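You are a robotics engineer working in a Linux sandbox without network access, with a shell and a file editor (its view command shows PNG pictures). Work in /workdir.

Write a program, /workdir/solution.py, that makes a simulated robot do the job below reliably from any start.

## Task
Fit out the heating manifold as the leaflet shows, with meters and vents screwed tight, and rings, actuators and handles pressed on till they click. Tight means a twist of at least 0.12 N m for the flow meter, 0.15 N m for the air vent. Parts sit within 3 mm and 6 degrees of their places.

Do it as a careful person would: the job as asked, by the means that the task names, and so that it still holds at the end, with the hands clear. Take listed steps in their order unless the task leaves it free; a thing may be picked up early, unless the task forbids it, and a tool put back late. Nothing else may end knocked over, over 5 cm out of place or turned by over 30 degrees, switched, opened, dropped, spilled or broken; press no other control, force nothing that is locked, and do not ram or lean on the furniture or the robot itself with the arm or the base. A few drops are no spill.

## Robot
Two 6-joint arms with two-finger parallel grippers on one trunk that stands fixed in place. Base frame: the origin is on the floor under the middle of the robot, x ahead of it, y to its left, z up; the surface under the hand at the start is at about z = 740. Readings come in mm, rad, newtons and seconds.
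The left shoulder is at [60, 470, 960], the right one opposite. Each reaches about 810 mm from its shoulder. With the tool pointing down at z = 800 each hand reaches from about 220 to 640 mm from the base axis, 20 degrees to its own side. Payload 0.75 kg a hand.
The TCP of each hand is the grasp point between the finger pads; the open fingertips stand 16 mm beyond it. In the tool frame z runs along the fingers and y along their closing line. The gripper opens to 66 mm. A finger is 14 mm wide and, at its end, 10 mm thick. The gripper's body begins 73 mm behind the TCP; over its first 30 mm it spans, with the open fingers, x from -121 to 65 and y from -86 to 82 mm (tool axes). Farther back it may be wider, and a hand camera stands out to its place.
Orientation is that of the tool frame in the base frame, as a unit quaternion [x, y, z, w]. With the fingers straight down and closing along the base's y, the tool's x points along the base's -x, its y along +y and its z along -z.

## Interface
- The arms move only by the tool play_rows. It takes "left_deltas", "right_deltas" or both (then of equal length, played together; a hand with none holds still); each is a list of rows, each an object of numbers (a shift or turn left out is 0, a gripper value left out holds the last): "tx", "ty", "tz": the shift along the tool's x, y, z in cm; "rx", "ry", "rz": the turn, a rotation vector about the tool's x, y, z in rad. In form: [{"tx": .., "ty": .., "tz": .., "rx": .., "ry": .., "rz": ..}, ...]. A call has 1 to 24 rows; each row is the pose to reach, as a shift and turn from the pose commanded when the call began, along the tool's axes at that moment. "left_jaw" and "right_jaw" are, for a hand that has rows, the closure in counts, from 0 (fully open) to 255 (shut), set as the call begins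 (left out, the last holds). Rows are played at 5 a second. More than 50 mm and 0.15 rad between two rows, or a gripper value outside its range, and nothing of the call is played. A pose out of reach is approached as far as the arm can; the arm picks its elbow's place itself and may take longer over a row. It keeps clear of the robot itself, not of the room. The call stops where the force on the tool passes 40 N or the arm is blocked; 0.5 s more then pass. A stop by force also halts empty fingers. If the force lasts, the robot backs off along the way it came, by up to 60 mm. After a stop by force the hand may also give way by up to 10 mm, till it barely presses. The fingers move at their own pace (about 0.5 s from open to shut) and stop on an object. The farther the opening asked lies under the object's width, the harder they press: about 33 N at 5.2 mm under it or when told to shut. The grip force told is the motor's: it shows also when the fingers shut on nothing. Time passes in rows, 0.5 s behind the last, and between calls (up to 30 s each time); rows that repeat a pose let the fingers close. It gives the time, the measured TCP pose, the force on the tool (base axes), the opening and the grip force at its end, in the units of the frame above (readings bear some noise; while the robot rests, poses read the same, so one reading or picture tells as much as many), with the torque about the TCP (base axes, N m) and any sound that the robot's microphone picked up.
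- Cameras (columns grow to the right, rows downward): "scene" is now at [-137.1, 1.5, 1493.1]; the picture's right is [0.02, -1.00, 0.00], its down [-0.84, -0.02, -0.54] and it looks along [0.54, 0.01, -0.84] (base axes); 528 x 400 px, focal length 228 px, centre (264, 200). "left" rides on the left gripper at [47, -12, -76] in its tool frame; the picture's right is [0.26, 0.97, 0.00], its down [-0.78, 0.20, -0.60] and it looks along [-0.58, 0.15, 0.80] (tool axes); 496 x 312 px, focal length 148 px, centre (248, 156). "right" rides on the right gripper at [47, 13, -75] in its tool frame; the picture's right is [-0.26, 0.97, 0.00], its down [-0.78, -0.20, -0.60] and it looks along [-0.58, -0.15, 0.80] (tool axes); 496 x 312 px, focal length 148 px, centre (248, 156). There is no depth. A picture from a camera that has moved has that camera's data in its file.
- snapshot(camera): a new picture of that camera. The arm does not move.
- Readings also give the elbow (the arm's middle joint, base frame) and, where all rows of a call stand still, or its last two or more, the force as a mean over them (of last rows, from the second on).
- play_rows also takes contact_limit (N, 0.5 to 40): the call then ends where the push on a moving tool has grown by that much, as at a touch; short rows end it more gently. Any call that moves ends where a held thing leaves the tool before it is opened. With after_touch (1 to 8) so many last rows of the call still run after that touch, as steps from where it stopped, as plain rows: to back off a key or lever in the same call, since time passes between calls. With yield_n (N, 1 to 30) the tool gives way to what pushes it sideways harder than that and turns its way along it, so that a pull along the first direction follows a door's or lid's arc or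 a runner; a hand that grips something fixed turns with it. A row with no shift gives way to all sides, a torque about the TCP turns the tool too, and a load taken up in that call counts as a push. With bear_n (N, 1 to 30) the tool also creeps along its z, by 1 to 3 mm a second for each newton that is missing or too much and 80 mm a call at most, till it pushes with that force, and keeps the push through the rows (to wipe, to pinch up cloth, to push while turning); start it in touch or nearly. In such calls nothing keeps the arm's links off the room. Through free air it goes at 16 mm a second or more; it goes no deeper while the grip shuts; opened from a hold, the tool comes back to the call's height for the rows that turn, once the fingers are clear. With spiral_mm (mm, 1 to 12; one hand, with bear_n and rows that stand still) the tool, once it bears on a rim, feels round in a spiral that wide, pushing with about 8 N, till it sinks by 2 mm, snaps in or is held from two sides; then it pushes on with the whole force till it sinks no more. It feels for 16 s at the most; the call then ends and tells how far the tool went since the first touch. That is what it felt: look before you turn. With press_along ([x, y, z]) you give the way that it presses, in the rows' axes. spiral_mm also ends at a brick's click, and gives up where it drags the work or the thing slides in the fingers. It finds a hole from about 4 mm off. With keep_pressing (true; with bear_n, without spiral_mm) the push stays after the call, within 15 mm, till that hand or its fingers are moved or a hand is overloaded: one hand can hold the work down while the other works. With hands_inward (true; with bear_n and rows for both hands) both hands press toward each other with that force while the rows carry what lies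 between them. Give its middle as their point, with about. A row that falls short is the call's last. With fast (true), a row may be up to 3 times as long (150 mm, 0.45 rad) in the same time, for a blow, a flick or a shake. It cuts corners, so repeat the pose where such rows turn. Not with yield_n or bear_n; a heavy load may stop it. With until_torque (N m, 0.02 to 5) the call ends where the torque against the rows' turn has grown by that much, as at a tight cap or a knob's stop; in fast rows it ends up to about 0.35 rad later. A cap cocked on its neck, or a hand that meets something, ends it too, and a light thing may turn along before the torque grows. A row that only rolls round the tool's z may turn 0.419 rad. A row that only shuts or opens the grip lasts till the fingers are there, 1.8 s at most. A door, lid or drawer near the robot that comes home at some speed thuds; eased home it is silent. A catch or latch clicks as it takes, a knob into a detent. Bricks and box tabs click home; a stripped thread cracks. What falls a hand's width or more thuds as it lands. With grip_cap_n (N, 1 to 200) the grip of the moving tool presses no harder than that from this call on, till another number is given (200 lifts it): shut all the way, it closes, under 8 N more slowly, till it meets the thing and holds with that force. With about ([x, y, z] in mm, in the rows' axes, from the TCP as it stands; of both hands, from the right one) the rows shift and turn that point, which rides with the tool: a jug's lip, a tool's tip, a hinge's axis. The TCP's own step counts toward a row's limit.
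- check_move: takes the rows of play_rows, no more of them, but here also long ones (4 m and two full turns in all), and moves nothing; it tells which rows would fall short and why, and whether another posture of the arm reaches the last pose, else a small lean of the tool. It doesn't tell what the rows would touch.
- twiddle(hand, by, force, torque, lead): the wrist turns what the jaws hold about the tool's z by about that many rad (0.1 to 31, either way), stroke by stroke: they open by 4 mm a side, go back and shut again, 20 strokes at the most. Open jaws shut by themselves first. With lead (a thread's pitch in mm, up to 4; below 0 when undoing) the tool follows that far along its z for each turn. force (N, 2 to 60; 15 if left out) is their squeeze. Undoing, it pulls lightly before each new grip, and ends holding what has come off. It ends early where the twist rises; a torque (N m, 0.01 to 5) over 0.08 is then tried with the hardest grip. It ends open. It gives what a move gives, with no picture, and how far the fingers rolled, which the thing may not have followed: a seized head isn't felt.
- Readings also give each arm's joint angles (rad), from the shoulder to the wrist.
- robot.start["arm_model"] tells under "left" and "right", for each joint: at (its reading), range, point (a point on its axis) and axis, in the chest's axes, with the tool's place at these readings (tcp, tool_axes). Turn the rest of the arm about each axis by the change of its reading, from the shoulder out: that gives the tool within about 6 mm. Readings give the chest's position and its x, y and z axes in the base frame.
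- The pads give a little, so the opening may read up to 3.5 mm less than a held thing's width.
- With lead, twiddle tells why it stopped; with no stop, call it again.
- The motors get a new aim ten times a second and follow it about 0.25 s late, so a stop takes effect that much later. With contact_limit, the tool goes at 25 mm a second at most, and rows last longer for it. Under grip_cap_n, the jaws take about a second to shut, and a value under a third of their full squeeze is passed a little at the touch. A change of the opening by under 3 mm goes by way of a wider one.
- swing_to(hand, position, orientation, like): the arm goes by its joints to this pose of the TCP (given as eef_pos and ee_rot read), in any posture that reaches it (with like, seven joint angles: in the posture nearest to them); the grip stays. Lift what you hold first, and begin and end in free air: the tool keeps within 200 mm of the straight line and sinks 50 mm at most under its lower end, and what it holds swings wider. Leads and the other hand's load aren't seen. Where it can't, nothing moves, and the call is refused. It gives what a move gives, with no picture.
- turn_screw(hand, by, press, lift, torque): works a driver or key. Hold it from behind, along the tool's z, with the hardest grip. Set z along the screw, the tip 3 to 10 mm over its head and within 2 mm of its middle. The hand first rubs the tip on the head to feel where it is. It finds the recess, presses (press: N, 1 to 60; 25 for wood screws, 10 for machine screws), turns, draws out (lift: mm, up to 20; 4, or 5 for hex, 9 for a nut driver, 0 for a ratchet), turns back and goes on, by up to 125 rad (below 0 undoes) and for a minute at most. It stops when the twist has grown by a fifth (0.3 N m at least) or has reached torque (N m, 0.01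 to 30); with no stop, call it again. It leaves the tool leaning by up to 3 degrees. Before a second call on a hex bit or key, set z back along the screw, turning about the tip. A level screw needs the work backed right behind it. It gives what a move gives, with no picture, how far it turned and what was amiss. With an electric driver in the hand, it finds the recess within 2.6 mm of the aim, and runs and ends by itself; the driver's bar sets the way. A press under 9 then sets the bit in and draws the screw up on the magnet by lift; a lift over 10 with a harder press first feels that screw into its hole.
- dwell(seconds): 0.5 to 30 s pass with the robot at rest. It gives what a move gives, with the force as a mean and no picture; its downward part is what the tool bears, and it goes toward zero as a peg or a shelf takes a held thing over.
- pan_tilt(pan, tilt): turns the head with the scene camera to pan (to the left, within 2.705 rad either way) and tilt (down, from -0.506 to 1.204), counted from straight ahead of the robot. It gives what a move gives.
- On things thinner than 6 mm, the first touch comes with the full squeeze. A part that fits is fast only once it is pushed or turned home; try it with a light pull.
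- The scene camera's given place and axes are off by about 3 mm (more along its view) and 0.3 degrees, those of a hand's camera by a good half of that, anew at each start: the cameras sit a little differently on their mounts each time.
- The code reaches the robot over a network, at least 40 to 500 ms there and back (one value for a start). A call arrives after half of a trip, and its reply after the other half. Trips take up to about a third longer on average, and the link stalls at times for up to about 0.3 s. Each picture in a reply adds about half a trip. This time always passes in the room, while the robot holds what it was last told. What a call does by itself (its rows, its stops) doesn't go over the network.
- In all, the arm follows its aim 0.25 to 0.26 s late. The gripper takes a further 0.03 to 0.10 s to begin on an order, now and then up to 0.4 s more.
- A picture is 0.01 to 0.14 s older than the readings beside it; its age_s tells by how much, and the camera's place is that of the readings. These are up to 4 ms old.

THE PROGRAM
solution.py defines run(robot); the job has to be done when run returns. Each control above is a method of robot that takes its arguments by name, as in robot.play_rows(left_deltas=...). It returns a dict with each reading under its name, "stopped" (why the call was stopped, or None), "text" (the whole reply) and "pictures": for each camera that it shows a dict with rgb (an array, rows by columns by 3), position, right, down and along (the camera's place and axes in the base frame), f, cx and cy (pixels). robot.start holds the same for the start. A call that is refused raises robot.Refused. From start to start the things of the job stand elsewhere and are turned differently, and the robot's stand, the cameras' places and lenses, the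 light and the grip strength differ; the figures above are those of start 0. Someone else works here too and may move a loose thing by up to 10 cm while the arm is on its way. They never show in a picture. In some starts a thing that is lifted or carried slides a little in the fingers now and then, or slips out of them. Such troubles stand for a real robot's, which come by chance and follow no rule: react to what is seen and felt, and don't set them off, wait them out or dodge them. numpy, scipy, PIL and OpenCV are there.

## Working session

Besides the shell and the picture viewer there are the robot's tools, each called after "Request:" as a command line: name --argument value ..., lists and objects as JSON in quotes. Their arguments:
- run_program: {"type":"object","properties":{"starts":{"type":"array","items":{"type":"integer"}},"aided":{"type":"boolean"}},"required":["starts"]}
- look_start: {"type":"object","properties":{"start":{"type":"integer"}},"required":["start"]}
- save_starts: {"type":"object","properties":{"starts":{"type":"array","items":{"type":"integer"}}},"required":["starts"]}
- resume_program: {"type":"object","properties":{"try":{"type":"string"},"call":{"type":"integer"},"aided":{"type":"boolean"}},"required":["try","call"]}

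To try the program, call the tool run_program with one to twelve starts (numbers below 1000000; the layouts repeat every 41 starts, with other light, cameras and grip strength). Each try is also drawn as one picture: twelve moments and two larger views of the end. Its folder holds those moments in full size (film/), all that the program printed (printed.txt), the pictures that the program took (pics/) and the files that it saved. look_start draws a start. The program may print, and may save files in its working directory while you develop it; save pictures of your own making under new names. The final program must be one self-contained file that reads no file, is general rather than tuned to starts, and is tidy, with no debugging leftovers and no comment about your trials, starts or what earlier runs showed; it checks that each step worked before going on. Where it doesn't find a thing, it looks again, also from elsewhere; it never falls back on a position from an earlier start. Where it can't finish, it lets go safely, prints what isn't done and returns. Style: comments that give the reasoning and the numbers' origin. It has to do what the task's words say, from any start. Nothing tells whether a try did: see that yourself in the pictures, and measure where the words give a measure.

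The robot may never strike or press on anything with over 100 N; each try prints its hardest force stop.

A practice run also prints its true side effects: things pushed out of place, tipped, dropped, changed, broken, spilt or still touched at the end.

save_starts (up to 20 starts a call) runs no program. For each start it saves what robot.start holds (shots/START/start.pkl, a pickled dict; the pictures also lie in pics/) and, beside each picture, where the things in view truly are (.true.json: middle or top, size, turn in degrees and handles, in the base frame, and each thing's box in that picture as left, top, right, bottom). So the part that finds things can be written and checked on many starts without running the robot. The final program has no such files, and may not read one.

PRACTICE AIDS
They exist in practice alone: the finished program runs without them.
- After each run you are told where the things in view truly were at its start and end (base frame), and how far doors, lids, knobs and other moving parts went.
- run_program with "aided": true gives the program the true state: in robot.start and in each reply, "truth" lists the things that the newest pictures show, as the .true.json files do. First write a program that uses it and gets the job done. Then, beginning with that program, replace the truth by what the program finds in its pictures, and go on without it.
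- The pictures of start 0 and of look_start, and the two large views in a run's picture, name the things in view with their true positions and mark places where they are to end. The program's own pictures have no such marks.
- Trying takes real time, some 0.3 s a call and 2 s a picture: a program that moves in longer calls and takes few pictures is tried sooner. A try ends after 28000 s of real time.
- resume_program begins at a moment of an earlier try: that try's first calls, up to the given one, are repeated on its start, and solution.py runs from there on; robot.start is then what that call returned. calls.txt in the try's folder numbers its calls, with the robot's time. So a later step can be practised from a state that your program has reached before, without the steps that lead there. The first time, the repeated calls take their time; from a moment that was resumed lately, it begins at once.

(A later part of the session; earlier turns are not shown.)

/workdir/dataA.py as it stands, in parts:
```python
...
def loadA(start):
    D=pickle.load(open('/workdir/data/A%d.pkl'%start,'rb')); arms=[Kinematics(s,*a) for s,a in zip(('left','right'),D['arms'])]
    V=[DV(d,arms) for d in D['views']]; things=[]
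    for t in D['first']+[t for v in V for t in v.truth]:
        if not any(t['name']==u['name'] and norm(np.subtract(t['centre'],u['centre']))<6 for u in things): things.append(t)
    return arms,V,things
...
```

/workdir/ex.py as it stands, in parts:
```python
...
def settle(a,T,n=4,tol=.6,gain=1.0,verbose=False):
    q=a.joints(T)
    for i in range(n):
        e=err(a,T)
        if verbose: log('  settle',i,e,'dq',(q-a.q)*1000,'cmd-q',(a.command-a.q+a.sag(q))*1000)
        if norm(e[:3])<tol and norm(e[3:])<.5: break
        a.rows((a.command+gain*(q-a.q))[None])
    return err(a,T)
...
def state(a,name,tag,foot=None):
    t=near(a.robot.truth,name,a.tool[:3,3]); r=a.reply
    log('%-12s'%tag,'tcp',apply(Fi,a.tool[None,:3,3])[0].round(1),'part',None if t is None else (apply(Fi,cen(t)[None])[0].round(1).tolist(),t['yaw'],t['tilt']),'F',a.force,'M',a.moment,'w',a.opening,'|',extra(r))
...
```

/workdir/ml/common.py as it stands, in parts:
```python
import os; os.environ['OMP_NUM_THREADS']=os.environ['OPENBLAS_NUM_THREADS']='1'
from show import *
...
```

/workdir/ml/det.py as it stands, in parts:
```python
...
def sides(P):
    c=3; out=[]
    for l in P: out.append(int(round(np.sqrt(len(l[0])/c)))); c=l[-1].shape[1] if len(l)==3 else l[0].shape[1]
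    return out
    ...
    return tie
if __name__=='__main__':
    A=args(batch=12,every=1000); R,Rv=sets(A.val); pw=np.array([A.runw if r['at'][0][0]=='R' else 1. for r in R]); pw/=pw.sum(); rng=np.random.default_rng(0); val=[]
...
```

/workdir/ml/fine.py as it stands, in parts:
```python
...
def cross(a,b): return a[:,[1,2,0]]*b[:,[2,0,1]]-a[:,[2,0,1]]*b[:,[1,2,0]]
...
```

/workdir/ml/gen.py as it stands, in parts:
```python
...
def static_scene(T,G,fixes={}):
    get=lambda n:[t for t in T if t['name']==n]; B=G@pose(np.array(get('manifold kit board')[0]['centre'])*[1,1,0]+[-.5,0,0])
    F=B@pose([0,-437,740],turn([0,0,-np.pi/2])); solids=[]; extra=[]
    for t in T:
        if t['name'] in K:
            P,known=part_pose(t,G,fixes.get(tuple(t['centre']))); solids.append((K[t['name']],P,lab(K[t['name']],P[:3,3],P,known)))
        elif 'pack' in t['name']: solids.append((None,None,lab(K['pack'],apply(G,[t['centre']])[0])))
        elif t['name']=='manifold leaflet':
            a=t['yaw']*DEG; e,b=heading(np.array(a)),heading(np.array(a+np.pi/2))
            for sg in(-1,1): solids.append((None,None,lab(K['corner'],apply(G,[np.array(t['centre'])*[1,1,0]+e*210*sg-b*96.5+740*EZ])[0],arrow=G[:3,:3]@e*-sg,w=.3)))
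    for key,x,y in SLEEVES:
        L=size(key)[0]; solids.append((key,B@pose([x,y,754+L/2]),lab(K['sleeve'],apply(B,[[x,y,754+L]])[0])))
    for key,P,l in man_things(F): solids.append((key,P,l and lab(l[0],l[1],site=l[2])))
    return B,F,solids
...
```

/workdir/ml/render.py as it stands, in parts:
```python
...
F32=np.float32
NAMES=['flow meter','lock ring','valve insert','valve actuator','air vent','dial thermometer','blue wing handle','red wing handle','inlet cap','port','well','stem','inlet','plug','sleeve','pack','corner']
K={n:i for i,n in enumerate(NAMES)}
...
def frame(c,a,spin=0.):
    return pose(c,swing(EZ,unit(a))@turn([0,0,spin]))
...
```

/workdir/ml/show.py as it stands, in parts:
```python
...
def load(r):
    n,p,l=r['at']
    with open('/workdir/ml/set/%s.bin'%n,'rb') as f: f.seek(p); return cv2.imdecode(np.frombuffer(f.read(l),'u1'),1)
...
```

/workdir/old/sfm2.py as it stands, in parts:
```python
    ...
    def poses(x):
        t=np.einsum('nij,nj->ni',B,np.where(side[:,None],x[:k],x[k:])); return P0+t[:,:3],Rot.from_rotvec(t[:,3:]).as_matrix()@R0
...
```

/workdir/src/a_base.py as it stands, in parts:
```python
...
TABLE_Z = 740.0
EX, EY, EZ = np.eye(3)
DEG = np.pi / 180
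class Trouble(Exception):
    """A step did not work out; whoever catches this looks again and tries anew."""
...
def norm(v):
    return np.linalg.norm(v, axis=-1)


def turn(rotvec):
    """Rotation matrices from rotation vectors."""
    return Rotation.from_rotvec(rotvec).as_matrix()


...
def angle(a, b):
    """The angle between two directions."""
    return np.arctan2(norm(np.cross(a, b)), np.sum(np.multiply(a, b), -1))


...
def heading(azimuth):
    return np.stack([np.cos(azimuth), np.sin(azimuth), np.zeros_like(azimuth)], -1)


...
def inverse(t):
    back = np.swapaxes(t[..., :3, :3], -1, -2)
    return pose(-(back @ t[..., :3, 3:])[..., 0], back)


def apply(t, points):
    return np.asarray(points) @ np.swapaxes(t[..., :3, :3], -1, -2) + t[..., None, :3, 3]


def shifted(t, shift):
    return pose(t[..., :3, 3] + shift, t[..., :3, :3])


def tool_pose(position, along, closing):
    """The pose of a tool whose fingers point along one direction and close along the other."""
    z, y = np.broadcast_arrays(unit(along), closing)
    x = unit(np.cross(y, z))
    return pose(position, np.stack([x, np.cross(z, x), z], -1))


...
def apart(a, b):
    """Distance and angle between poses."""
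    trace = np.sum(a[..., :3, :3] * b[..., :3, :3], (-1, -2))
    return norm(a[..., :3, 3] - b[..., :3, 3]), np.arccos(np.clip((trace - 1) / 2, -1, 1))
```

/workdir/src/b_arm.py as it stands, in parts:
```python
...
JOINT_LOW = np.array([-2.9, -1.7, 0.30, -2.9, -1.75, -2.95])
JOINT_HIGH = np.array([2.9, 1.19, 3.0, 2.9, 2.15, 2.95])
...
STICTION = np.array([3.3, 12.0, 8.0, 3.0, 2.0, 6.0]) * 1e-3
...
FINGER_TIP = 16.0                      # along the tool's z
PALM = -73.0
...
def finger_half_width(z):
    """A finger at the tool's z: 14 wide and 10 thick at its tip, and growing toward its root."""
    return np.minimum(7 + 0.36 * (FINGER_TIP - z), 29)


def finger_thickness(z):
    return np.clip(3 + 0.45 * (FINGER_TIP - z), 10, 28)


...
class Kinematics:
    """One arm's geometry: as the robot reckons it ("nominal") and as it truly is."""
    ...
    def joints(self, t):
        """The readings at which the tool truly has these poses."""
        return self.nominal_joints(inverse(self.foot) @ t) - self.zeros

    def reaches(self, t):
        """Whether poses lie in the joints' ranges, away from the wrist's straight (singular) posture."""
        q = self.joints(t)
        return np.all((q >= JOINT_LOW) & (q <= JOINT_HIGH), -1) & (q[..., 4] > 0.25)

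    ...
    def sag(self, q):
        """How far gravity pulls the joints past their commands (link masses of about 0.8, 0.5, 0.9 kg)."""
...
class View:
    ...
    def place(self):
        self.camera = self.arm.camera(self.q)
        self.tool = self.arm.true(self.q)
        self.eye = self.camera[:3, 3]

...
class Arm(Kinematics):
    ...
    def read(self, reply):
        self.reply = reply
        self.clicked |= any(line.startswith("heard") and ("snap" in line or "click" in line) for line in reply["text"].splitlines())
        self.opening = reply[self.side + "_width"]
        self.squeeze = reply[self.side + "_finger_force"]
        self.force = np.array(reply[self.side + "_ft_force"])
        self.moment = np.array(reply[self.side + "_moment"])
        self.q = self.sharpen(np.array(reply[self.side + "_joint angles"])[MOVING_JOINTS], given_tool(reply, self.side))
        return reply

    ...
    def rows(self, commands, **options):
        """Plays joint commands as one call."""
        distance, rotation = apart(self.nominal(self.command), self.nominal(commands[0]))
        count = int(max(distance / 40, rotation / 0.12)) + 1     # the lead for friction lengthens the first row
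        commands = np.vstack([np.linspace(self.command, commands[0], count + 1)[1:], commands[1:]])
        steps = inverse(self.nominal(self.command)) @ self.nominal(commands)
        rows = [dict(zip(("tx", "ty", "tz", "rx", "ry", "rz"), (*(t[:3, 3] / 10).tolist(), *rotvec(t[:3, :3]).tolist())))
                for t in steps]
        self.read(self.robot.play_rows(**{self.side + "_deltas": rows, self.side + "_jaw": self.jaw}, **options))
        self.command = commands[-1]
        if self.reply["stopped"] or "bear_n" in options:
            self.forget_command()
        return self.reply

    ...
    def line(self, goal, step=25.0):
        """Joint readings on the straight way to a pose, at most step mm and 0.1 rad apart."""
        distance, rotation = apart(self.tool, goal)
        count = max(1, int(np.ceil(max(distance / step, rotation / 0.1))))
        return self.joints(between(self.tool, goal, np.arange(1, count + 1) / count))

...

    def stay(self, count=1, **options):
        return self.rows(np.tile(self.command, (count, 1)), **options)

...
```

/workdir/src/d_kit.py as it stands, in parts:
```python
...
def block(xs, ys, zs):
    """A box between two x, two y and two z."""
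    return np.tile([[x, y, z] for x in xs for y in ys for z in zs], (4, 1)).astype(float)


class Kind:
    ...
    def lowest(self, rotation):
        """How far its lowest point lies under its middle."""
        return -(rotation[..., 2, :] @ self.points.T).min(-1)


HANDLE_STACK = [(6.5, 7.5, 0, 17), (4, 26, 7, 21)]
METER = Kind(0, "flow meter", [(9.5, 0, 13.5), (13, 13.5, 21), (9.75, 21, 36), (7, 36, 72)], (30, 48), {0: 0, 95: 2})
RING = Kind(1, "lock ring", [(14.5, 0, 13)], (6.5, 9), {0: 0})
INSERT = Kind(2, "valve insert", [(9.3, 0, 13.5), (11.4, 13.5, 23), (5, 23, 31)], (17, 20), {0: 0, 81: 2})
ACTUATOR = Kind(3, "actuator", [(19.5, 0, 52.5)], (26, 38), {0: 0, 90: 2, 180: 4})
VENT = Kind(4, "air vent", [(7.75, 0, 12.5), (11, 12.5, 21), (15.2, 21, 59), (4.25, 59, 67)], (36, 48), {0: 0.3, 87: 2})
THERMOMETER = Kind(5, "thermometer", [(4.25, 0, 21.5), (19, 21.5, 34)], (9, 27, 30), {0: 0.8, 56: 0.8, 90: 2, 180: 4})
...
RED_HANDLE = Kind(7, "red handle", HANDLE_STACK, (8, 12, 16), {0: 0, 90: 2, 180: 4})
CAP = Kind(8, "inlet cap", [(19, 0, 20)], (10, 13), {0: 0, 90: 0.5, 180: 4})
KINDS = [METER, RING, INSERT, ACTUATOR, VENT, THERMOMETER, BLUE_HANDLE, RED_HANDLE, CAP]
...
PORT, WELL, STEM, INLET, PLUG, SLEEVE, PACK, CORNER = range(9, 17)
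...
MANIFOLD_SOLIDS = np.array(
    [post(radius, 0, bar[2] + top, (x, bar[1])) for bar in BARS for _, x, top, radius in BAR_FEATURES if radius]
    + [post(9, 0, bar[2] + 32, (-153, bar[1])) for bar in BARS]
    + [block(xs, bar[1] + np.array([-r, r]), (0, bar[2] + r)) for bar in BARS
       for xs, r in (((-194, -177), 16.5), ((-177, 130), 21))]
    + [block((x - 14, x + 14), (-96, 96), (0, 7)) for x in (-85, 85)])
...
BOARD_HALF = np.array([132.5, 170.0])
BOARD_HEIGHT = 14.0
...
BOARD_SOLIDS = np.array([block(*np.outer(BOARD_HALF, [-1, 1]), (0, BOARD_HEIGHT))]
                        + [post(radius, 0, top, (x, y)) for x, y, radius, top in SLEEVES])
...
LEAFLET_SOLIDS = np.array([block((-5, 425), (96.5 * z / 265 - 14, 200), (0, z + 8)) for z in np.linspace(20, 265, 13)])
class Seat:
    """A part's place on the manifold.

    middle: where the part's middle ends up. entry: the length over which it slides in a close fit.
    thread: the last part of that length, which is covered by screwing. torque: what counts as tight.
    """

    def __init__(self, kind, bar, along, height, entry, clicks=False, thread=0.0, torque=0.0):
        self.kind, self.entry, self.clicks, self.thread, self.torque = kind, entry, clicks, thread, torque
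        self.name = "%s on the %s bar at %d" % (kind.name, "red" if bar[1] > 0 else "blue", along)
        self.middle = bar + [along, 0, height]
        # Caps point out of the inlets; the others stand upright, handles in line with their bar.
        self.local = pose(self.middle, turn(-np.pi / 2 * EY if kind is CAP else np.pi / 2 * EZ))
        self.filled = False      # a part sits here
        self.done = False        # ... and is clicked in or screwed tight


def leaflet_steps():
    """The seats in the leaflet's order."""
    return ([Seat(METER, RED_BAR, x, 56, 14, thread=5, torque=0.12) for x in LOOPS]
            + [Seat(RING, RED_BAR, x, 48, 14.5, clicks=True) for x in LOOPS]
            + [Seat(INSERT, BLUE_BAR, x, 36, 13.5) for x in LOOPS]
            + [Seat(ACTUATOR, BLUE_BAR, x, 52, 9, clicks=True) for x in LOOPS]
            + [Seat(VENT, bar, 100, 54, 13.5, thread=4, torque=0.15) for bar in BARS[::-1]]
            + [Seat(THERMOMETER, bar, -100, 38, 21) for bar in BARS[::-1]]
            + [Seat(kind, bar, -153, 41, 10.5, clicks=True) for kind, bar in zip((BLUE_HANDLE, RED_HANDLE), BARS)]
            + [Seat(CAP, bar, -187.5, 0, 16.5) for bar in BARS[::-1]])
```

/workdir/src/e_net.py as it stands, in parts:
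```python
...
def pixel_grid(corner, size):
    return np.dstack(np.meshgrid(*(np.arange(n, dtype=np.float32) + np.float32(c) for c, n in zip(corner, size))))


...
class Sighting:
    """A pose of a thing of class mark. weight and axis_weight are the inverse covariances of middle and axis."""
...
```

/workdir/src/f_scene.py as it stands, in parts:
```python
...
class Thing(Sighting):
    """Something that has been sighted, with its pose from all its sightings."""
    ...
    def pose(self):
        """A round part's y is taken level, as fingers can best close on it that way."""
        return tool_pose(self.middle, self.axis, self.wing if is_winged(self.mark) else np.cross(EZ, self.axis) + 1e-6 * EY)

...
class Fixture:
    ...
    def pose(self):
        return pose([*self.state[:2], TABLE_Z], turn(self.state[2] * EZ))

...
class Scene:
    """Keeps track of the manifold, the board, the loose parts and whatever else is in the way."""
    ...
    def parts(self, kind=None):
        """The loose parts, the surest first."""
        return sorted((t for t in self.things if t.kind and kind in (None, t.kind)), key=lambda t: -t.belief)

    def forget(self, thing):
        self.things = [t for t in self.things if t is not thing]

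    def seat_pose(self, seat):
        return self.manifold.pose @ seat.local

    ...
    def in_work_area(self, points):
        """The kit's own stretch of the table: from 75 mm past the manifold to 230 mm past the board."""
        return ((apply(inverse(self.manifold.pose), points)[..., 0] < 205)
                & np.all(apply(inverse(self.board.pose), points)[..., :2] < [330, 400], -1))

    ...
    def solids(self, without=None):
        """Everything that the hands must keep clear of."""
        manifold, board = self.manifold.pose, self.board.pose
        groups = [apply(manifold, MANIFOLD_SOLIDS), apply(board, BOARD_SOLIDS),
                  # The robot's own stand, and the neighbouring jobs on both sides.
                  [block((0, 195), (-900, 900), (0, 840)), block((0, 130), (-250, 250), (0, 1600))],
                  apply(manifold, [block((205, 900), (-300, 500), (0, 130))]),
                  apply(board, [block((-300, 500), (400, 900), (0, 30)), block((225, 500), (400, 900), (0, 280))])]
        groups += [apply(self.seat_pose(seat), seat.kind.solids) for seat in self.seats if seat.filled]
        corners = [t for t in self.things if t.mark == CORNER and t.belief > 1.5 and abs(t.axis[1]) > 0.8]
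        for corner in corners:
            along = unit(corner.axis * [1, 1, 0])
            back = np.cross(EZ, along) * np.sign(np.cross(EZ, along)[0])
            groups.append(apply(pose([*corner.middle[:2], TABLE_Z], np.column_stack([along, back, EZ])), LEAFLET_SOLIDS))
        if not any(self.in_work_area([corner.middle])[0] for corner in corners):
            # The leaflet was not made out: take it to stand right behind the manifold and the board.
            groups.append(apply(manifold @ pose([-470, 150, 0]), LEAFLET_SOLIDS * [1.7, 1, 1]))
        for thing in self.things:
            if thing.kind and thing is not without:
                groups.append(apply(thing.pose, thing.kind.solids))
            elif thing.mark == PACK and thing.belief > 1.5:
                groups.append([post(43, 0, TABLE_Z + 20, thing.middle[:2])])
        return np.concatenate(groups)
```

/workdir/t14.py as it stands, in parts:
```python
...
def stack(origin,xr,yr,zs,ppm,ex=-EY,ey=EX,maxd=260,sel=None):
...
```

```bash
cd /workdir; python - <<'EOF'
def sub(f,a,b):
    s=open(f).read(); assert s.count(a)==1,(f,a,s.count(a)); open(f,'w').write(s.replace(a,b))
sub('src/b_arm.py','''any(line.startswith("heard") and ("snap" in line or "click" in line) for line in reply["text"].splitlines())''','''any(sound in reply["text"].partition("heard")[2] for sound in ("snap", "click"))''')
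sub('src/b_arm.py','''    def stay(self''','''    def settle(self, goal, along, tolerance=0.6):
        """Nudges the sticking joints until the tool is this close to a line through the goal."""
        q, last = self.joints(goal), np.zeros(6)
        for _ in range(5):
            miss = self.tool[:3, 3] - goal[:3, 3]
            if norm(np.cross(miss, along)) < tolerance and abs(miss @ along) < 1.2 and apart(self.tool, goal)[1] < 0.012:
                return
            # A joint that has to turn back needs a lead for its friction; one that fell short just some more.
            short = np.where(np.abs(q - self.q) > 0.0012, q - self.q, 0)
            aim = np.where(short * last >= 0, self.command + 0.7 * short, q - self.sag(q) + 0.9 * STICTION * np.sign(short))
            if not last.any():
                aim = np.where(short != 0, q - self.sag(q) + 0.9 * STICTION * np.sign(short), self.command)
            last = short
            if self.rows(np.linspace(self.command, aim, 3)[1:])["stopped"]:
                raise Trouble("a nudge was stopped: %s" % self.reply["stopped"])

    def roll(self, by, step, **options):
        """Turns the tool about its z and leaves the other joints' commands alone; returns how far it went."""
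        before = self.q[5]
        self.rows(self.command + np.outer(np.linspace(0, by * self.sign, int(abs(by) / step) + 2)[1:], np.eye(6)[5]), **options)
        return (self.q[5] - before) * self.sign

    def stay(self''')
sub('src/b_arm.py','''        count = int(max(distance / 40, rotation / 0.12)) + 1     # the lead for friction lengthens the first row
''','''        count = int(max(distance / 40, rotation / 0.13)) + 1     # the lead for friction lengthens the first row
''')
sub('src/d_kit.py','''    middle: where the part's middle ends up. entry: the length over which it slides in a close fit.
    thread: the last part of that length, which is covered by screwing. torque: what counts as tight.
    """

    def __init__(self, kind, bar, along, height, entry, clicks=False, thread=0.0, torque=0.0):
        self.kind, self.entry, self.clicks, self.thread, self.torque = kind, entry, clicks, thread, torque
''','''    middle: where the part's middle ends up. entry: the length over which it slides in a close fit.
    guide: the length before that over which it passes loosely over something.
    thread: the last part of the entry, which is covered by screwing. torque: what counts as tight.
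    """

    def __init__(self, kind, bar, along, height, entry, guide=0.0, clicks=False, thread=0.0, torque=0.0):
        self.kind, self.entry, self.guide = kind, entry, guide
        self.clicks, self.thread, self.torque = clicks, thread, torque
''')
sub('src/d_kit.py','48, 14.5, clicks','48, 14.5, guide=36, clicks')
sub('src/d_kit.py','52, 9, clicks','52, 9, guide=17, clicks')
sub('src/f_scene.py','''        manifold, board = self.manifold.pose, self.board.pose
        groups = [apply(manifold, MANIFOLD_SOLIDS), apply(board, BOARD_SOLIDS),
                  # The robot's own stand, and the neighbouring jobs on both sides.
                  [block((0, 195), (-900, 900), (0, 840)), block((0, 130), (-250, 250), (0, 1600))],
                  apply''','''        stand = [block((0, 195), (-900, 900), (0, 840)), block((0, 130), (-250, 250), (0, 1600))]
        if not self.located:
            # Nothing is known yet: anything may stand as high as the bare manifold, and a leaflet behind it.
            return np.concatenate([stand, [block((0, 900), (-900, 900), (0, TABLE_Z + 135))],
                                   apply(pose([540, 900, TABLE_Z], turn(-np.pi / 2 * EZ)), LEAFLET_SOLIDS * [4.3, 1, 1])])
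        manifold, board = self.manifold.pose, self.board.pose
        groups = [stand, apply(manifold, MANIFOLD_SOLIDS), apply(board, BOARD_SOLIDS),
                  # The neighbouring jobs on both sides.
                  apply''')
EOF
cat > src/g_plan.py <<'EOF'
from f_scene import *  # DEV

# ---------------------------------------------------------------- room for the hand

def box_points(low, high, step):
    """Points on the faces of a box."""
    axes = [np.linspace(a, b, int(np.ceil((b - a) / step)) + 1) for a, b in zip(low, high)]
    grid = np.stack(np.meshgrid(*axes), -1).reshape(-1, 3)
    return grid[((grid == low) | (grid == high)).any(1)]


# The gripper in the tool frame. Fingers: shut, but thickened by the least play of 3.5 mm a side.
# Body: the rail, the hand's camera, the housing on the other side, and the wrist.
FINGERS = np.array([[x, side * y, z] for z in (16, 11, 5, -2, -10, -19, -29, -40, -51, -62, -73) for side in (-1, 1)
                    for x in finger_half_width(z) * np.linspace(-1, 1, 3 if z > -5 else 5)
                    for y in (0.01, 3.5 + finger_thickness(z))], np.float32)
BODY = np.vstack([box_points(np.array(low), np.array(high), 24) for low, high in (
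    ((-35, -86, -100), (22, 86, PALM)), ((20, -25, -92), (65, 25, -68)),
    ((-121, -24, -140), (-35, 24, -92)), ((-35, -35, -225), (35, 35, -110)))]).astype(np.float32)


def finger_points(tools, widths):
    """The fingers at these poses, set for parts of these widths."""
    tools = tools.astype(np.float32)
    spread = (np.asarray(widths)[..., None] / 2 * tools[..., :3, 1]).astype(np.float32)
    return apply(tools, FINGERS) + np.sign(FINGERS[:, 1:2]) * spread[..., None, :]


class Heights:
    """A plan of how high things stand, 1 mm a cell, widened by several margins."""

    CORNER, SHAPE = np.array([100, -850]), (780, 1600)
    MARGINS = (1.5, 3.5, 5.5, 8.5, 16.5)
    PLAY = (3.5, 4.5, 5.5, 7.0)      # how far beside a part each finger opens, for each of the first four
    TRAVEL_FLOOR = TABLE_Z + 98      # over a flow meter on the board, in case one has been moved

    def __init__(self, solids):
        plan = np.full(self.SHAPE, 10 * TABLE_Z, np.uint16)      # in tenths of a millimetre
        for solid in sorted(solids, key=lambda s: s[:, 2].max()):
            outline = cv2.convexHull(np.round(16 * (solid[:, :2] - self.CORNER)[:, ::-1]).astype(np.int32))
            cv2.fillConvexPoly(plan, outline, round(10 * solid[:, 2].max()), shift=4)
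        self.plans = [cv2.dilate(plan, np.ones((3, 3)))]
        for step in np.diff(self.MARGINS).astype(int):
            disc = norm(pixel_grid((-step, -step), (2 * step + 1,) * 2)) < step + 0.4
            self.plans.append(cv2.dilate(self.plans[-1], disc.astype(np.uint8)))

    def cells(self, points):
        rows, columns = (np.clip(points[..., k] + np.float32(0.5 - self.CORNER[k]), 0, self.SHAPE[k] - 1).astype(np.int32) for k in (0, 1))
        return rows * self.SHAPE[1] + columns

    def gap(self, points, level):
        """How far a set of points (last but one axis) stays above everything."""
        return (points[..., 2] - np.float32(0.1) * self.plans[level].take(self.cells(points))).min(-1)

    def room(self, tools, widths):
        """For each pose the number of margins (0 to 4) by which the fingers pass; 0 if the body doesn't."""
        room = np.zeros(len(tools), int)
        left = np.flatnonzero(self.gap(apply(tools.astype(np.float32), BODY), 3) > 6)
        fingers = finger_points(tools[left], np.broadcast_to(widths, len(tools))[left])
        for level in range(4):
            free = self.gap(fingers, level) > 1.2
            left, fingers = left[free], fingers[free]
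            room[left] += 1
        return room

    def free_to_travel(self, tools, arm):
        """Whether the hand and its load keep well clear of everything at these poses."""
        points = [finger_points(tools, arm.opening), apply(tools, BODY)]
        if arm.load:
            points.append(apply(tools @ arm.load.pose, arm.load.kind.points))
        points = np.concatenate(points, -2)
        return (self.gap(points, 4) > 14) & (points[..., 2].min(-1) > self.TRAVEL_FLOOR)

    def spots(self, radius, table_edge):
        """Places on the table or the board with level ground within a radius, and how far that reaches."""
        plan = self.plans[0][::4, ::4]
        level = (cv2.morphologyEx(plan, cv2.MORPH_GRADIENT, np.ones((2, 2))) == 0) & (plan < 10 * (TABLE_Z + BOARD_HEIGHT + 1))
        level[:max(0, int(table_edge + 10 - self.CORNER[0]) // 4)] = False
        reach = 4 * cv2.distanceTransform(level.astype(np.uint8), cv2.DIST_L2, 5)
        cells = np.argwhere(reach > radius)
        return np.column_stack([4 * cells + self.CORNER, plan[tuple(cells.T)] / 10]), reach[tuple(cells.T)]


# ---------------------------------------------------------------- grasps and plans
#
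# Plans are compared by a cost in which 1 is about as bad as leaning the hand by 45 degrees.

class Grasps:
    """The ways to hold a kind of part: tool poses in its frame, the widths held, and their costs.

    The fingers close across the part's axis and may come at any angle to it. Held at 45 degrees,
    a lying part is brought upright by leaning the hand over from one side to the other.
    """

    def __init__(self, kind):
        self.kind, found = kind, []
        x, z = np.meshgrid(np.arange(-27, 27.1), np.arange(0.25, kind.length, 0.5) - kind.length / 2)
        for across in (0, 1) if kind.winged else (1,):
            # How far the part stands out toward a finger, over the plane in which the finger lies.
            relief = np.zeros_like(x)
            for s in kind.stack:
                half = s[across] * (np.abs(x) < s[1 - across]) if kind.winged else np.sqrt(np.maximum(s[0] ** 2 - x ** 2, 0))
                relief = np.maximum(relief, half * (z > s[-2]) * (z < s[-1]))
            points, relief = np.column_stack([x[relief > 0], 0 * x[relief > 0], z[relief > 0]]), relief[relief > 0]
            side = pose(np.zeros(3), turn((1 - across) * np.pi / 2 * EZ))
            for slant, hold, depth in np.array(np.meshgrid(np.arange(-144, 145, 8), kind.holds, (0, 4, 8, 11))).reshape(3, -1).T:
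                along = turn(slant * DEG * EY) @ -EZ
                tool = tool_pose((hold - kind.length / 2) * EZ - depth * along, along, EY)
                u, _, w = apply(inverse(tool), points).T
                inside = np.minimum(FINGER_TIP - w, finger_half_width(w) - np.abs(u))
                half = relief[inside > -1.5].max()
                touched = (inside > 0.5) & (w > -10) & (relief > half - 0.15)
                # A line of contact under 5 mm would let the part swivel, and a hexagon's width depends on its turn.
                if touched.any() and np.ptp(points[touched, 2]) >= 5 and w.min() > PALM + 14 and not (kind is METER and half > 12):
                    shallow = max(0, w[touched].min() - 1) * 0.12 + max(0, 9 - np.ptp(points[touched, 2])) * 0.15
                    found.append((side @ tool, 2 * half, shallow + 0.01 * hold + 0.8 * (half > 25 or half < 5)))
        self.tools, self.widths, self.costs = map(np.array, zip(*found))


def rate(arm, heights, tools, widths, rise):
    """The cost of working at these tool poses; inf where the hand can't, or can't leave by the shift rise."""
    costs = np.full(len(tools), np.inf)
    lean = np.arccos(np.clip(-tools[:, 2, 2], -1, 1))
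    left = np.flatnonzero((lean < 58 * DEG) & (np.abs(tools[:, 2, 1]) < 0.45))
    q = np.stack([arm.joints(tools[left]), arm.joints(shifted(tools[left], rise))])
    # Leave the joints some room for corrections, more so where the elbow or the wrist is nearly straight.
    slack = np.minimum(q - JOINT_LOW, JOINT_HIGH - q).min((0, 2))
    straight = np.minimum(q[..., 2] - 0.4, q[..., 4] - 0.28).min(0)
    within = (slack > 0.05) & (straight > 0)
    left, strain = left[within], np.maximum(0, 1 - straight[within] / 0.45) + 0.15 * np.abs(q[0, within, 3]) + 0.04 * np.abs(q[0, within, 5])
    room = heights.room(tools[left], np.broadcast_to(widths, len(tools))[left])
    costs[left] = np.array([np.inf, 2.5, 1.0, 0.3, 0.0])[room] + (lean[left] / (45 * DEG)) ** 2 + strain + 3 * np.abs(tools[left, 2, 1])
    return costs


def frames_of(kind, placed):
    """All the poses in which a part would look as it does at this one."""
    frames = placed @ kind.symmetries
    return np.concatenate([frames, frames @ pose(np.zeros(3), turn(np.pi * EY))]) if kind is RING else frames


class Plan:
    """To take a thing with an arm by one of its grasps and put it on the seat, or else at the pose rest."""

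    def __init__(self, cost=np.inf, thing=None, arm=None, grasp=None, frame=None, rest=None):
        self.cost, self.thing, self.arm, self.grasp, self.frame, self.rest = cost, thing, arm, grasp, frame, rest


class Planner:
    DETOUR = 2.5         # setting a part down and taking it up again
    DEAD_END = 12.0      # setting it down where it will have to be moved once more

    def __init__(self, scene, arms):
        self.scene, self.arms = scene, arms
        self.grasps = {kind: Grasps(kind) for kind in KINDS}

    def options(self, arm, heights, kind, placed, usable=None, rise=60 * EZ):
        """For each grasp, the least cost of holding a part at this pose, and the frame that gives it."""
        grasps, frames = self.grasps[kind], frames_of(kind, placed)
        chosen = np.arange(len(grasps.costs)) if usable is None else np.flatnonzero(np.isfinite(usable))
        table = np.full((len(frames), len(grasps.costs)), np.inf)
        table[:, chosen] = rate(arm, heights, (frames[:, None] @ grasps.tools[chosen]).reshape(-1, 4, 4),
                                np.tile(grasps.widths[chosen], len(frames)), rise).reshape(len(frames), -1)
        return table.min(0), frames[table.argmin(0)]

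    def rise_from(self, seat):
        """From where a part comes to its seat: along its axis, and from above."""
        return self.scene.seat_pose(seat)[:3, 2] * (seat.entry + seat.guide + 15) + 25 * EZ

    def fitting_costs(self, heights, seat):
        return {arm: self.options(arm, heights, seat.kind, self.scene.seat_pose(seat), rise=self.rise_from(seat))[0]
                + self.grasps[seat.kind].costs for arm in self.arms}

    def resting_places(self, heights, kind, arm):
        """(cost, pose) for setting a part down with this arm so that the arm nearer the manifold gets at it."""
        fitter = min(self.arms, key=lambda a: norm(a.shoulder - self.scene.manifold.pose[:3, 3]))
        places = []
        for tilt, awkward in kind.rests.items():
            upright = tilt in (0, 180)
            spots, reach = heights.spots(12 + (kind.radius if upright else norm(kind.points).max()), self.scene.table_edge)
            # An upright hand reaches 600 mm from its shoulder; near the table's edge a part might roll off.
            costs = (sum((np.maximum(norm(spots[:, :2] - a.shoulder[:2]) - 530, 0) / 90) ** 2 for a in {arm, fitter})
                     + np.maximum(60 - reach, 0) / 40 + np.maximum(self.scene.table_edge + 90 - spots[:, 0], 0) / 50
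                     + np.maximum(330 - norm(spots[:, :2] - arm.shoulder[:2]), 0) / 50)
            costs[~self.scene.in_work_area(spots) | (apply(inverse(self.scene.manifold.pose), spots)[:, 0] > -235)] = np.inf
            for _ in range(8):
                if not np.isfinite(costs).any():
                    break
                spot, cost = spots[costs.argmin()], costs.min()
                costs[norm(spots - spot) < 30] = np.inf
                for azimuth in np.arange(0, 360, 30) if kind.winged or not upright else (0,):
                    rotation = turn(azimuth * DEG * EZ) @ turn(tilt * DEG * EY)
                    places.append((cost + awkward, pose(spot + kind.lowest(rotation) * EZ, rotation)))
        return sorted(places, key=lambda place: place[0])

    def plan(self, thing, seat, aside=False):
        """The best way to get a thing onto a seat, or a step nearer to that; with aside, only to move it."""
        kind, heights = thing.kind, Heights(self.scene.solids(without=thing))
        fitting, best = self.fitting_costs(heights, seat), Plan()
        taking = {arm: self.options(arm, heights, kind, thing.pose) for arm in self.arms}
        for arm, (costs, frames) in taking.items():
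            total = costs + fitting[arm]
            if total.min() < best.cost and not aside:
                best = Plan(total.min(), thing, arm, total.argmin(), frames[total.argmin()])
        least_onward = min(min(costs.min() for costs in fitting.values()), self.DEAD_END)
        for arm, (costs, frames) in taking.items():
            costs = costs + self.grasps[kind].costs + self.DETOUR
            if costs.min() + least_onward >= best.cost:
                continue
            for place_cost, rest in self.resting_places(heights, kind, arm)[:150]:
                if costs.min() + place_cost + least_onward >= best.cost:
                    break
                if aside and norm(rest[:2, 3] - thing.middle[:2]) < 70:
                    continue
                total = place_cost + costs + self.options(arm, heights, kind, rest, np.where(costs < best.cost, 0, np.inf))[0]
                if total.min() + least_onward < best.cost:
                    onward = min(np.min(self.options(other, heights, kind, rest, fitting[other])[0] + fitting[other]) for other in self.arms)
                    cost = total.min() + min(onward, self.DEAD_END + 2 * place_cost)
                    if cost < best.cost:
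                        best = Plan(cost, thing, arm, total.argmin(), frames[total.argmin()], rest)
        return best
EOF
cat > tplan.py <<'EOF'
"""offline: plans for every layout from the truth"""
import os; os.environ['OMP_NUM_THREADS']=os.environ['OPENBLAS_NUM_THREADS']='1'
from dev import *
import g_plan,f_scene,json,glob
from g_plan import *
f_scene.Eyes=lambda:None
NAMES=['flow meter','lock ring','valve insert','valve actuator','air vent','dial thermometer','blue wing handle','red wing handle','inlet cap']
def scene_of(T,rng):
    sc=Scene(); b=[t for t in T if t['name']=='manifold kit board'][0]['centre']; sc.board.state=np.array([b[0]-.5,b[1],0]); sc.manifold.state=np.array([b[0]-.5,b[1]-437,-np.pi/2]); sc.table_edge=b[0]-202
    for t in T:
        c=np.array(t['centre'],float)
        if t['name'] in NAMES:
            k=NAMES.index(t['name']); w=heading(np.array(t['yaw']*DEG)); a=turn(w*t['tilt']*DEG*rng.choice([-1,1]))@EZ
            if k not in(6,7) and 8<t['tilt']<172:
                # unknown azimuth: take the one with most room, leaning away from the board's edge
                l=c[:2]-b[:2]; e=np.abs(l)-BOARD_HALF; j=e.argmax()
                a=heading(np.array(rng.uniform(0,7))) if abs(e[j])>22 else np.eye(3)[j]*np.sign(l[j]) if t['tilt']<52 else np.eye(3)[1-j]*rng.choice([-1,1]); a=a*np.sin(t['tilt']*DEG)+EZ*np.cos(t['tilt']*DEG)
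            s=Sighting(k,c,a,w,.5,.01)
        elif 'pack' in t['name']: s=Sighting(PACK,c)
        elif t['name']=='manifold leaflet':
            a=t['yaw']*DEG; e,bb=heading(np.array(a)),heading(np.array(a+np.pi/2)); s=Sighting(CORNER,c*[1,1,0]-e*210-bb*96.5+740*EZ,e)
        else: continue
        s.seen=3; sc.things.append(Thing(s,sc))
    return sc
def truth(s):
    D=pickle.load(open('/workdir/data/A%d.pkl'%s,'rb')); T=[]
    for t in D['first']+[t for v in D['views'] for t in v['truth']]:
        if not any(t['name']==u['name'] and norm(np.subtract(t['centre'],u['centre']))<6 for u in T): T.append(t)
    return [Kinematics(s,*a) for s,a in zip(('left','right'),D['arms'])],T
if __name__=='__main__':
    P=None
    for s in map(int,sys.argv[1:]):
        arms,T=truth(s); sc=scene_of(T,np.random.default_rng(s)); t0=time.process_time()
        if P is None: P=Planner(sc,arms); print({k.name:len(g.costs) for k,g in P.grasps.items()},time.process_time()-t0)
        P.scene,P.arms=sc,arms; o=[]
        for seat in sc.seats:
            for n in range(4):
                if not sc.parts(seat.kind): o.append('none'); break
                th=min(sc.parts(seat.kind),key=lambda t:t.middle[1]); p=P.plan(th,seat)
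                if p.thing is None: o.append('\n  FAIL %s %s tilt %.0f\n'%(seat.name,th.middle-sc.board.pose[:3,3],angle(th.axis,EZ)/DEG)); sc.forget(th); break
                g=P.grasps[seat.kind].tools[p.grasp]; tag='%s%s%d:%.1f'%(seat.kind.name[-6:-2],p.arm.name[0].upper() if hasattr(p.arm,'name') else 'R' if p.arm.sign>0 else 'L',round(angle(g[:3,2],-EZ)/DEG),p.cost); sc.forget(th)
                if p.rest is None: o.append(tag+'.'); break
                o.append(tag+'>%d'%round(angle(p.rest[:3,2],EZ)/DEG)); q=Sighting(th.mark,p.rest[:3,3],p.rest[:3,2],p.rest[:3,1],.5,.01); q.seen=3; sc.things.append(Thing(q,sc))
            seat.filled=True
        print(s,sc.board.state[:2],'%.0fs'%(time.process_time()-t0),' '.join(o),flush=True)
EOF
python tplan.py 100 101 102
```

```text
{'flow meter': 49, 'lock ring': 296, 'valve insert': 296, 'actuator': 296, 'air vent': 296, 'thermometer': 360, 'blue handle': 888, 'red handle': 888, 'inlet cap': 296} 0.64032625
100 [401.5  95. ] 5s 
  FAIL flow meter on the red bar at 50 [ 44.5  -96.    24.82] tilt 95
  metL8:4.2>0  metR8:0.6.  metL8:4.2>0  metR8:0.6. k riR0:1.5. k riL16:5.4>0 k riR0:1.5. k riL8:6.4>0 k riR0:1.5. inseR8:4.5>0 inseR0:1.4. inseL8:4.4>0 inseR0:1.4. inseL8:4.4>0 inseR0:1.4. tuatR0:0.3. tuatL8:3.2>0 tuatR0:0.3. tuatL0:3.1>0 tuatR0:0.3. r veL0:3.6>0 r veR0:0.4. r veL0:3.6>0 r veR0:0.4. ometR0:0.3. ometR16:0.5. handL0:6.2>0 handR0:2.8. handL8:5.8>0 handR0:2.8. et cR16:14.9>0 et cR40:8.7>90 et cR72:3.1. et cL40:5.7.
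101 [401.5  95. ] 3s  metR16:0.8.  metL16:4.6>0  metR0:0.5.  metR32:1.9. k riL0:5.1>0 k riR0:1.5. k riL16:7.1>0 k riR0:1.5. k riL0:5.7>0 k riR0:1.5. inseR0:1.4. inseL8:4.4>0 inseR0:1.4. inseL0:4.3>0 inseR0:1.4. tuatR0:0.3. tuatL56:7.3>0 tuatR0:0.3. tuatL8:3.4>0 tuatR0:0.3. r veR0:0.5. 
  FAIL air vent on the blue bar at 100 [ 169.5  -142.     15.42] tilt 87
 ometR24:1.4. ometR32:1.6. handR0:2.8. 
  FAIL red handle on the red bar at -153 [-43.5 118.   24.1] tilt 0
 et cR40:9.2>90 et cR72:3.1. et cL32:5.8.
102 [451.5  45. ] 5s  metR0:0.5.  metR40:2.5.  metL0:4.8>0  metR8:0.5. k riL16:7.0>0 k riR0:1.6. k riL8:6.9>0 k riR0:1.6. k riL0:6.7>0 k riR0:1.6. inseR8:5.1>0 inseR0:1.4. inseL0:5.9>0 inseR0:1.4. inseL8:6.0>0 inseR0:1.4. tuatR0:0.3. tuatR32:1.7. tuatR32:1.6. r veR0:0.4. r veR0:0.5. ometL32:5.7>0 ometR0:0.3. ometL8:4.2>0 ometR0:0.3. handR0:6.4>0 handR0:2.8. handL88:23.6>90 handR88:22.7>90 handR88:22.6>90 handR88:22.6>90 et cR16:16.9>0 et cR40:9.0>90 et cR72:3.2. et cR40:5.0.
```

```bash
cd /workdir; ls; ls src ml; tail -5 ml/f1.log; tail -3 ml/d1.log 2>/dev/null; ps aux | grep python | head; wc -l src/*.py
```

```text
F0.pkl
G0.pkl
__pycache__
collect.py
data
dataA.py
dev.py
ex.py
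gauge.py
ml
mont.py
old
pics
plans.pkl
runs
shots
solution.py
src
start0
stats.py
t10.py
t11.py
t12.py
t13.py
t14.py
t15.py
t4.py
t5.py
t6.py
t7.py
t8.py
t9.py
tplan.py
v
vis.py
ml:
chain.sh
common.py
det.py
diag.py
f1.log
f1.pkl
fine.py
g1.log
g2.log
gen.py
masks.pkl
net.py
prof.py
render.py
set
show.py
t1.log
train_old.py
w1.pkl

src:
__pycache__
a_base.py
b_arm.py
c_calib.py
d_kit.py
e_net.py
f_scene.py
g_plan.py
4000 566 fn 0.024 fp 0.047 |R 1.13 1.8% 3.9 1.6 |S 1.06 1.9% 4.1 2.4 |H 0.92 1.7% 3.9 1.7 |M 1.34 2.2%  VAL |R 1.23 2.3% 4.5 1.7 |S 1.13 2.2% 4.9 3.1 |H 1.09 2.3% 5.7 2.3 |M 1.28 3.4%
5000 720 fn 0.021 fp 0.044 |R 1.12 1.8% 3.6 1.5 |S 1.01 1.9% 3.9 2.4 |H 0.88 1.7% 3.7 1.7 |M 1.31 2.2%  VAL |R 1.23 2.3% 4.2 1.7 |S 1.12 2.2% 4.7 3.1 |H 1.01 2.2% 5.1 2.2 |M 1.41 3.4%
6000 891 fn 0.022 fp 0.042 |R 1.10 1.7% 3.5 1.5 |S 1.00 1.8% 3.8 2.3 |H 0.84 1.7% 3.5 1.6 |M 1.26 2.2%  VAL |R 1.17 2.1% 3.9 1.5 |S 1.10 2.1% 4.5 2.6 |H 0.97 2.1% 4.8 2.1 |M 1.26 3.2%
7000 1042 fn 0.019 fp 0.041 |R 1.07 1.7% 3.4 1.4 |S 0.97 1.8% 3.7 2.2 |H 0.85 1.6% 3.4 1.6 |M 1.26 2.2%  VAL |R 1.06 2.2% 3.7 1.4 |S 0.98 2.1% 4.7 2.6 |H 0.96 2.0% 4.5 2.2 |M 1.19 3.3%
8000 1209 fn 0.020 fp 0.039 |R 1.04 1.7% 3.3 1.4 |S 0.96 1.8% 3.7 2.2 |H 0.80 1.6% 3.4 1.5 |M 1.23 2.1%  VAL |R 1.04 2.1% 3.7 1.5 |S 1.02 2.2% 4.6 3.1 |H 0.87 2.0% 4.4 2.0 |M 1.23 3.1%
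agent     5193  0.0  0.0   4320  2668 ?        S    19:59   0:00 grep python
  108 src/a_base.py
  290 src/b_arm.py
   98 src/c_calib.py
  120 src/d_kit.py
  147 src/e_net.py
  283 src/f_scene.py
  221 src/g_plan.py
 1267 total
```

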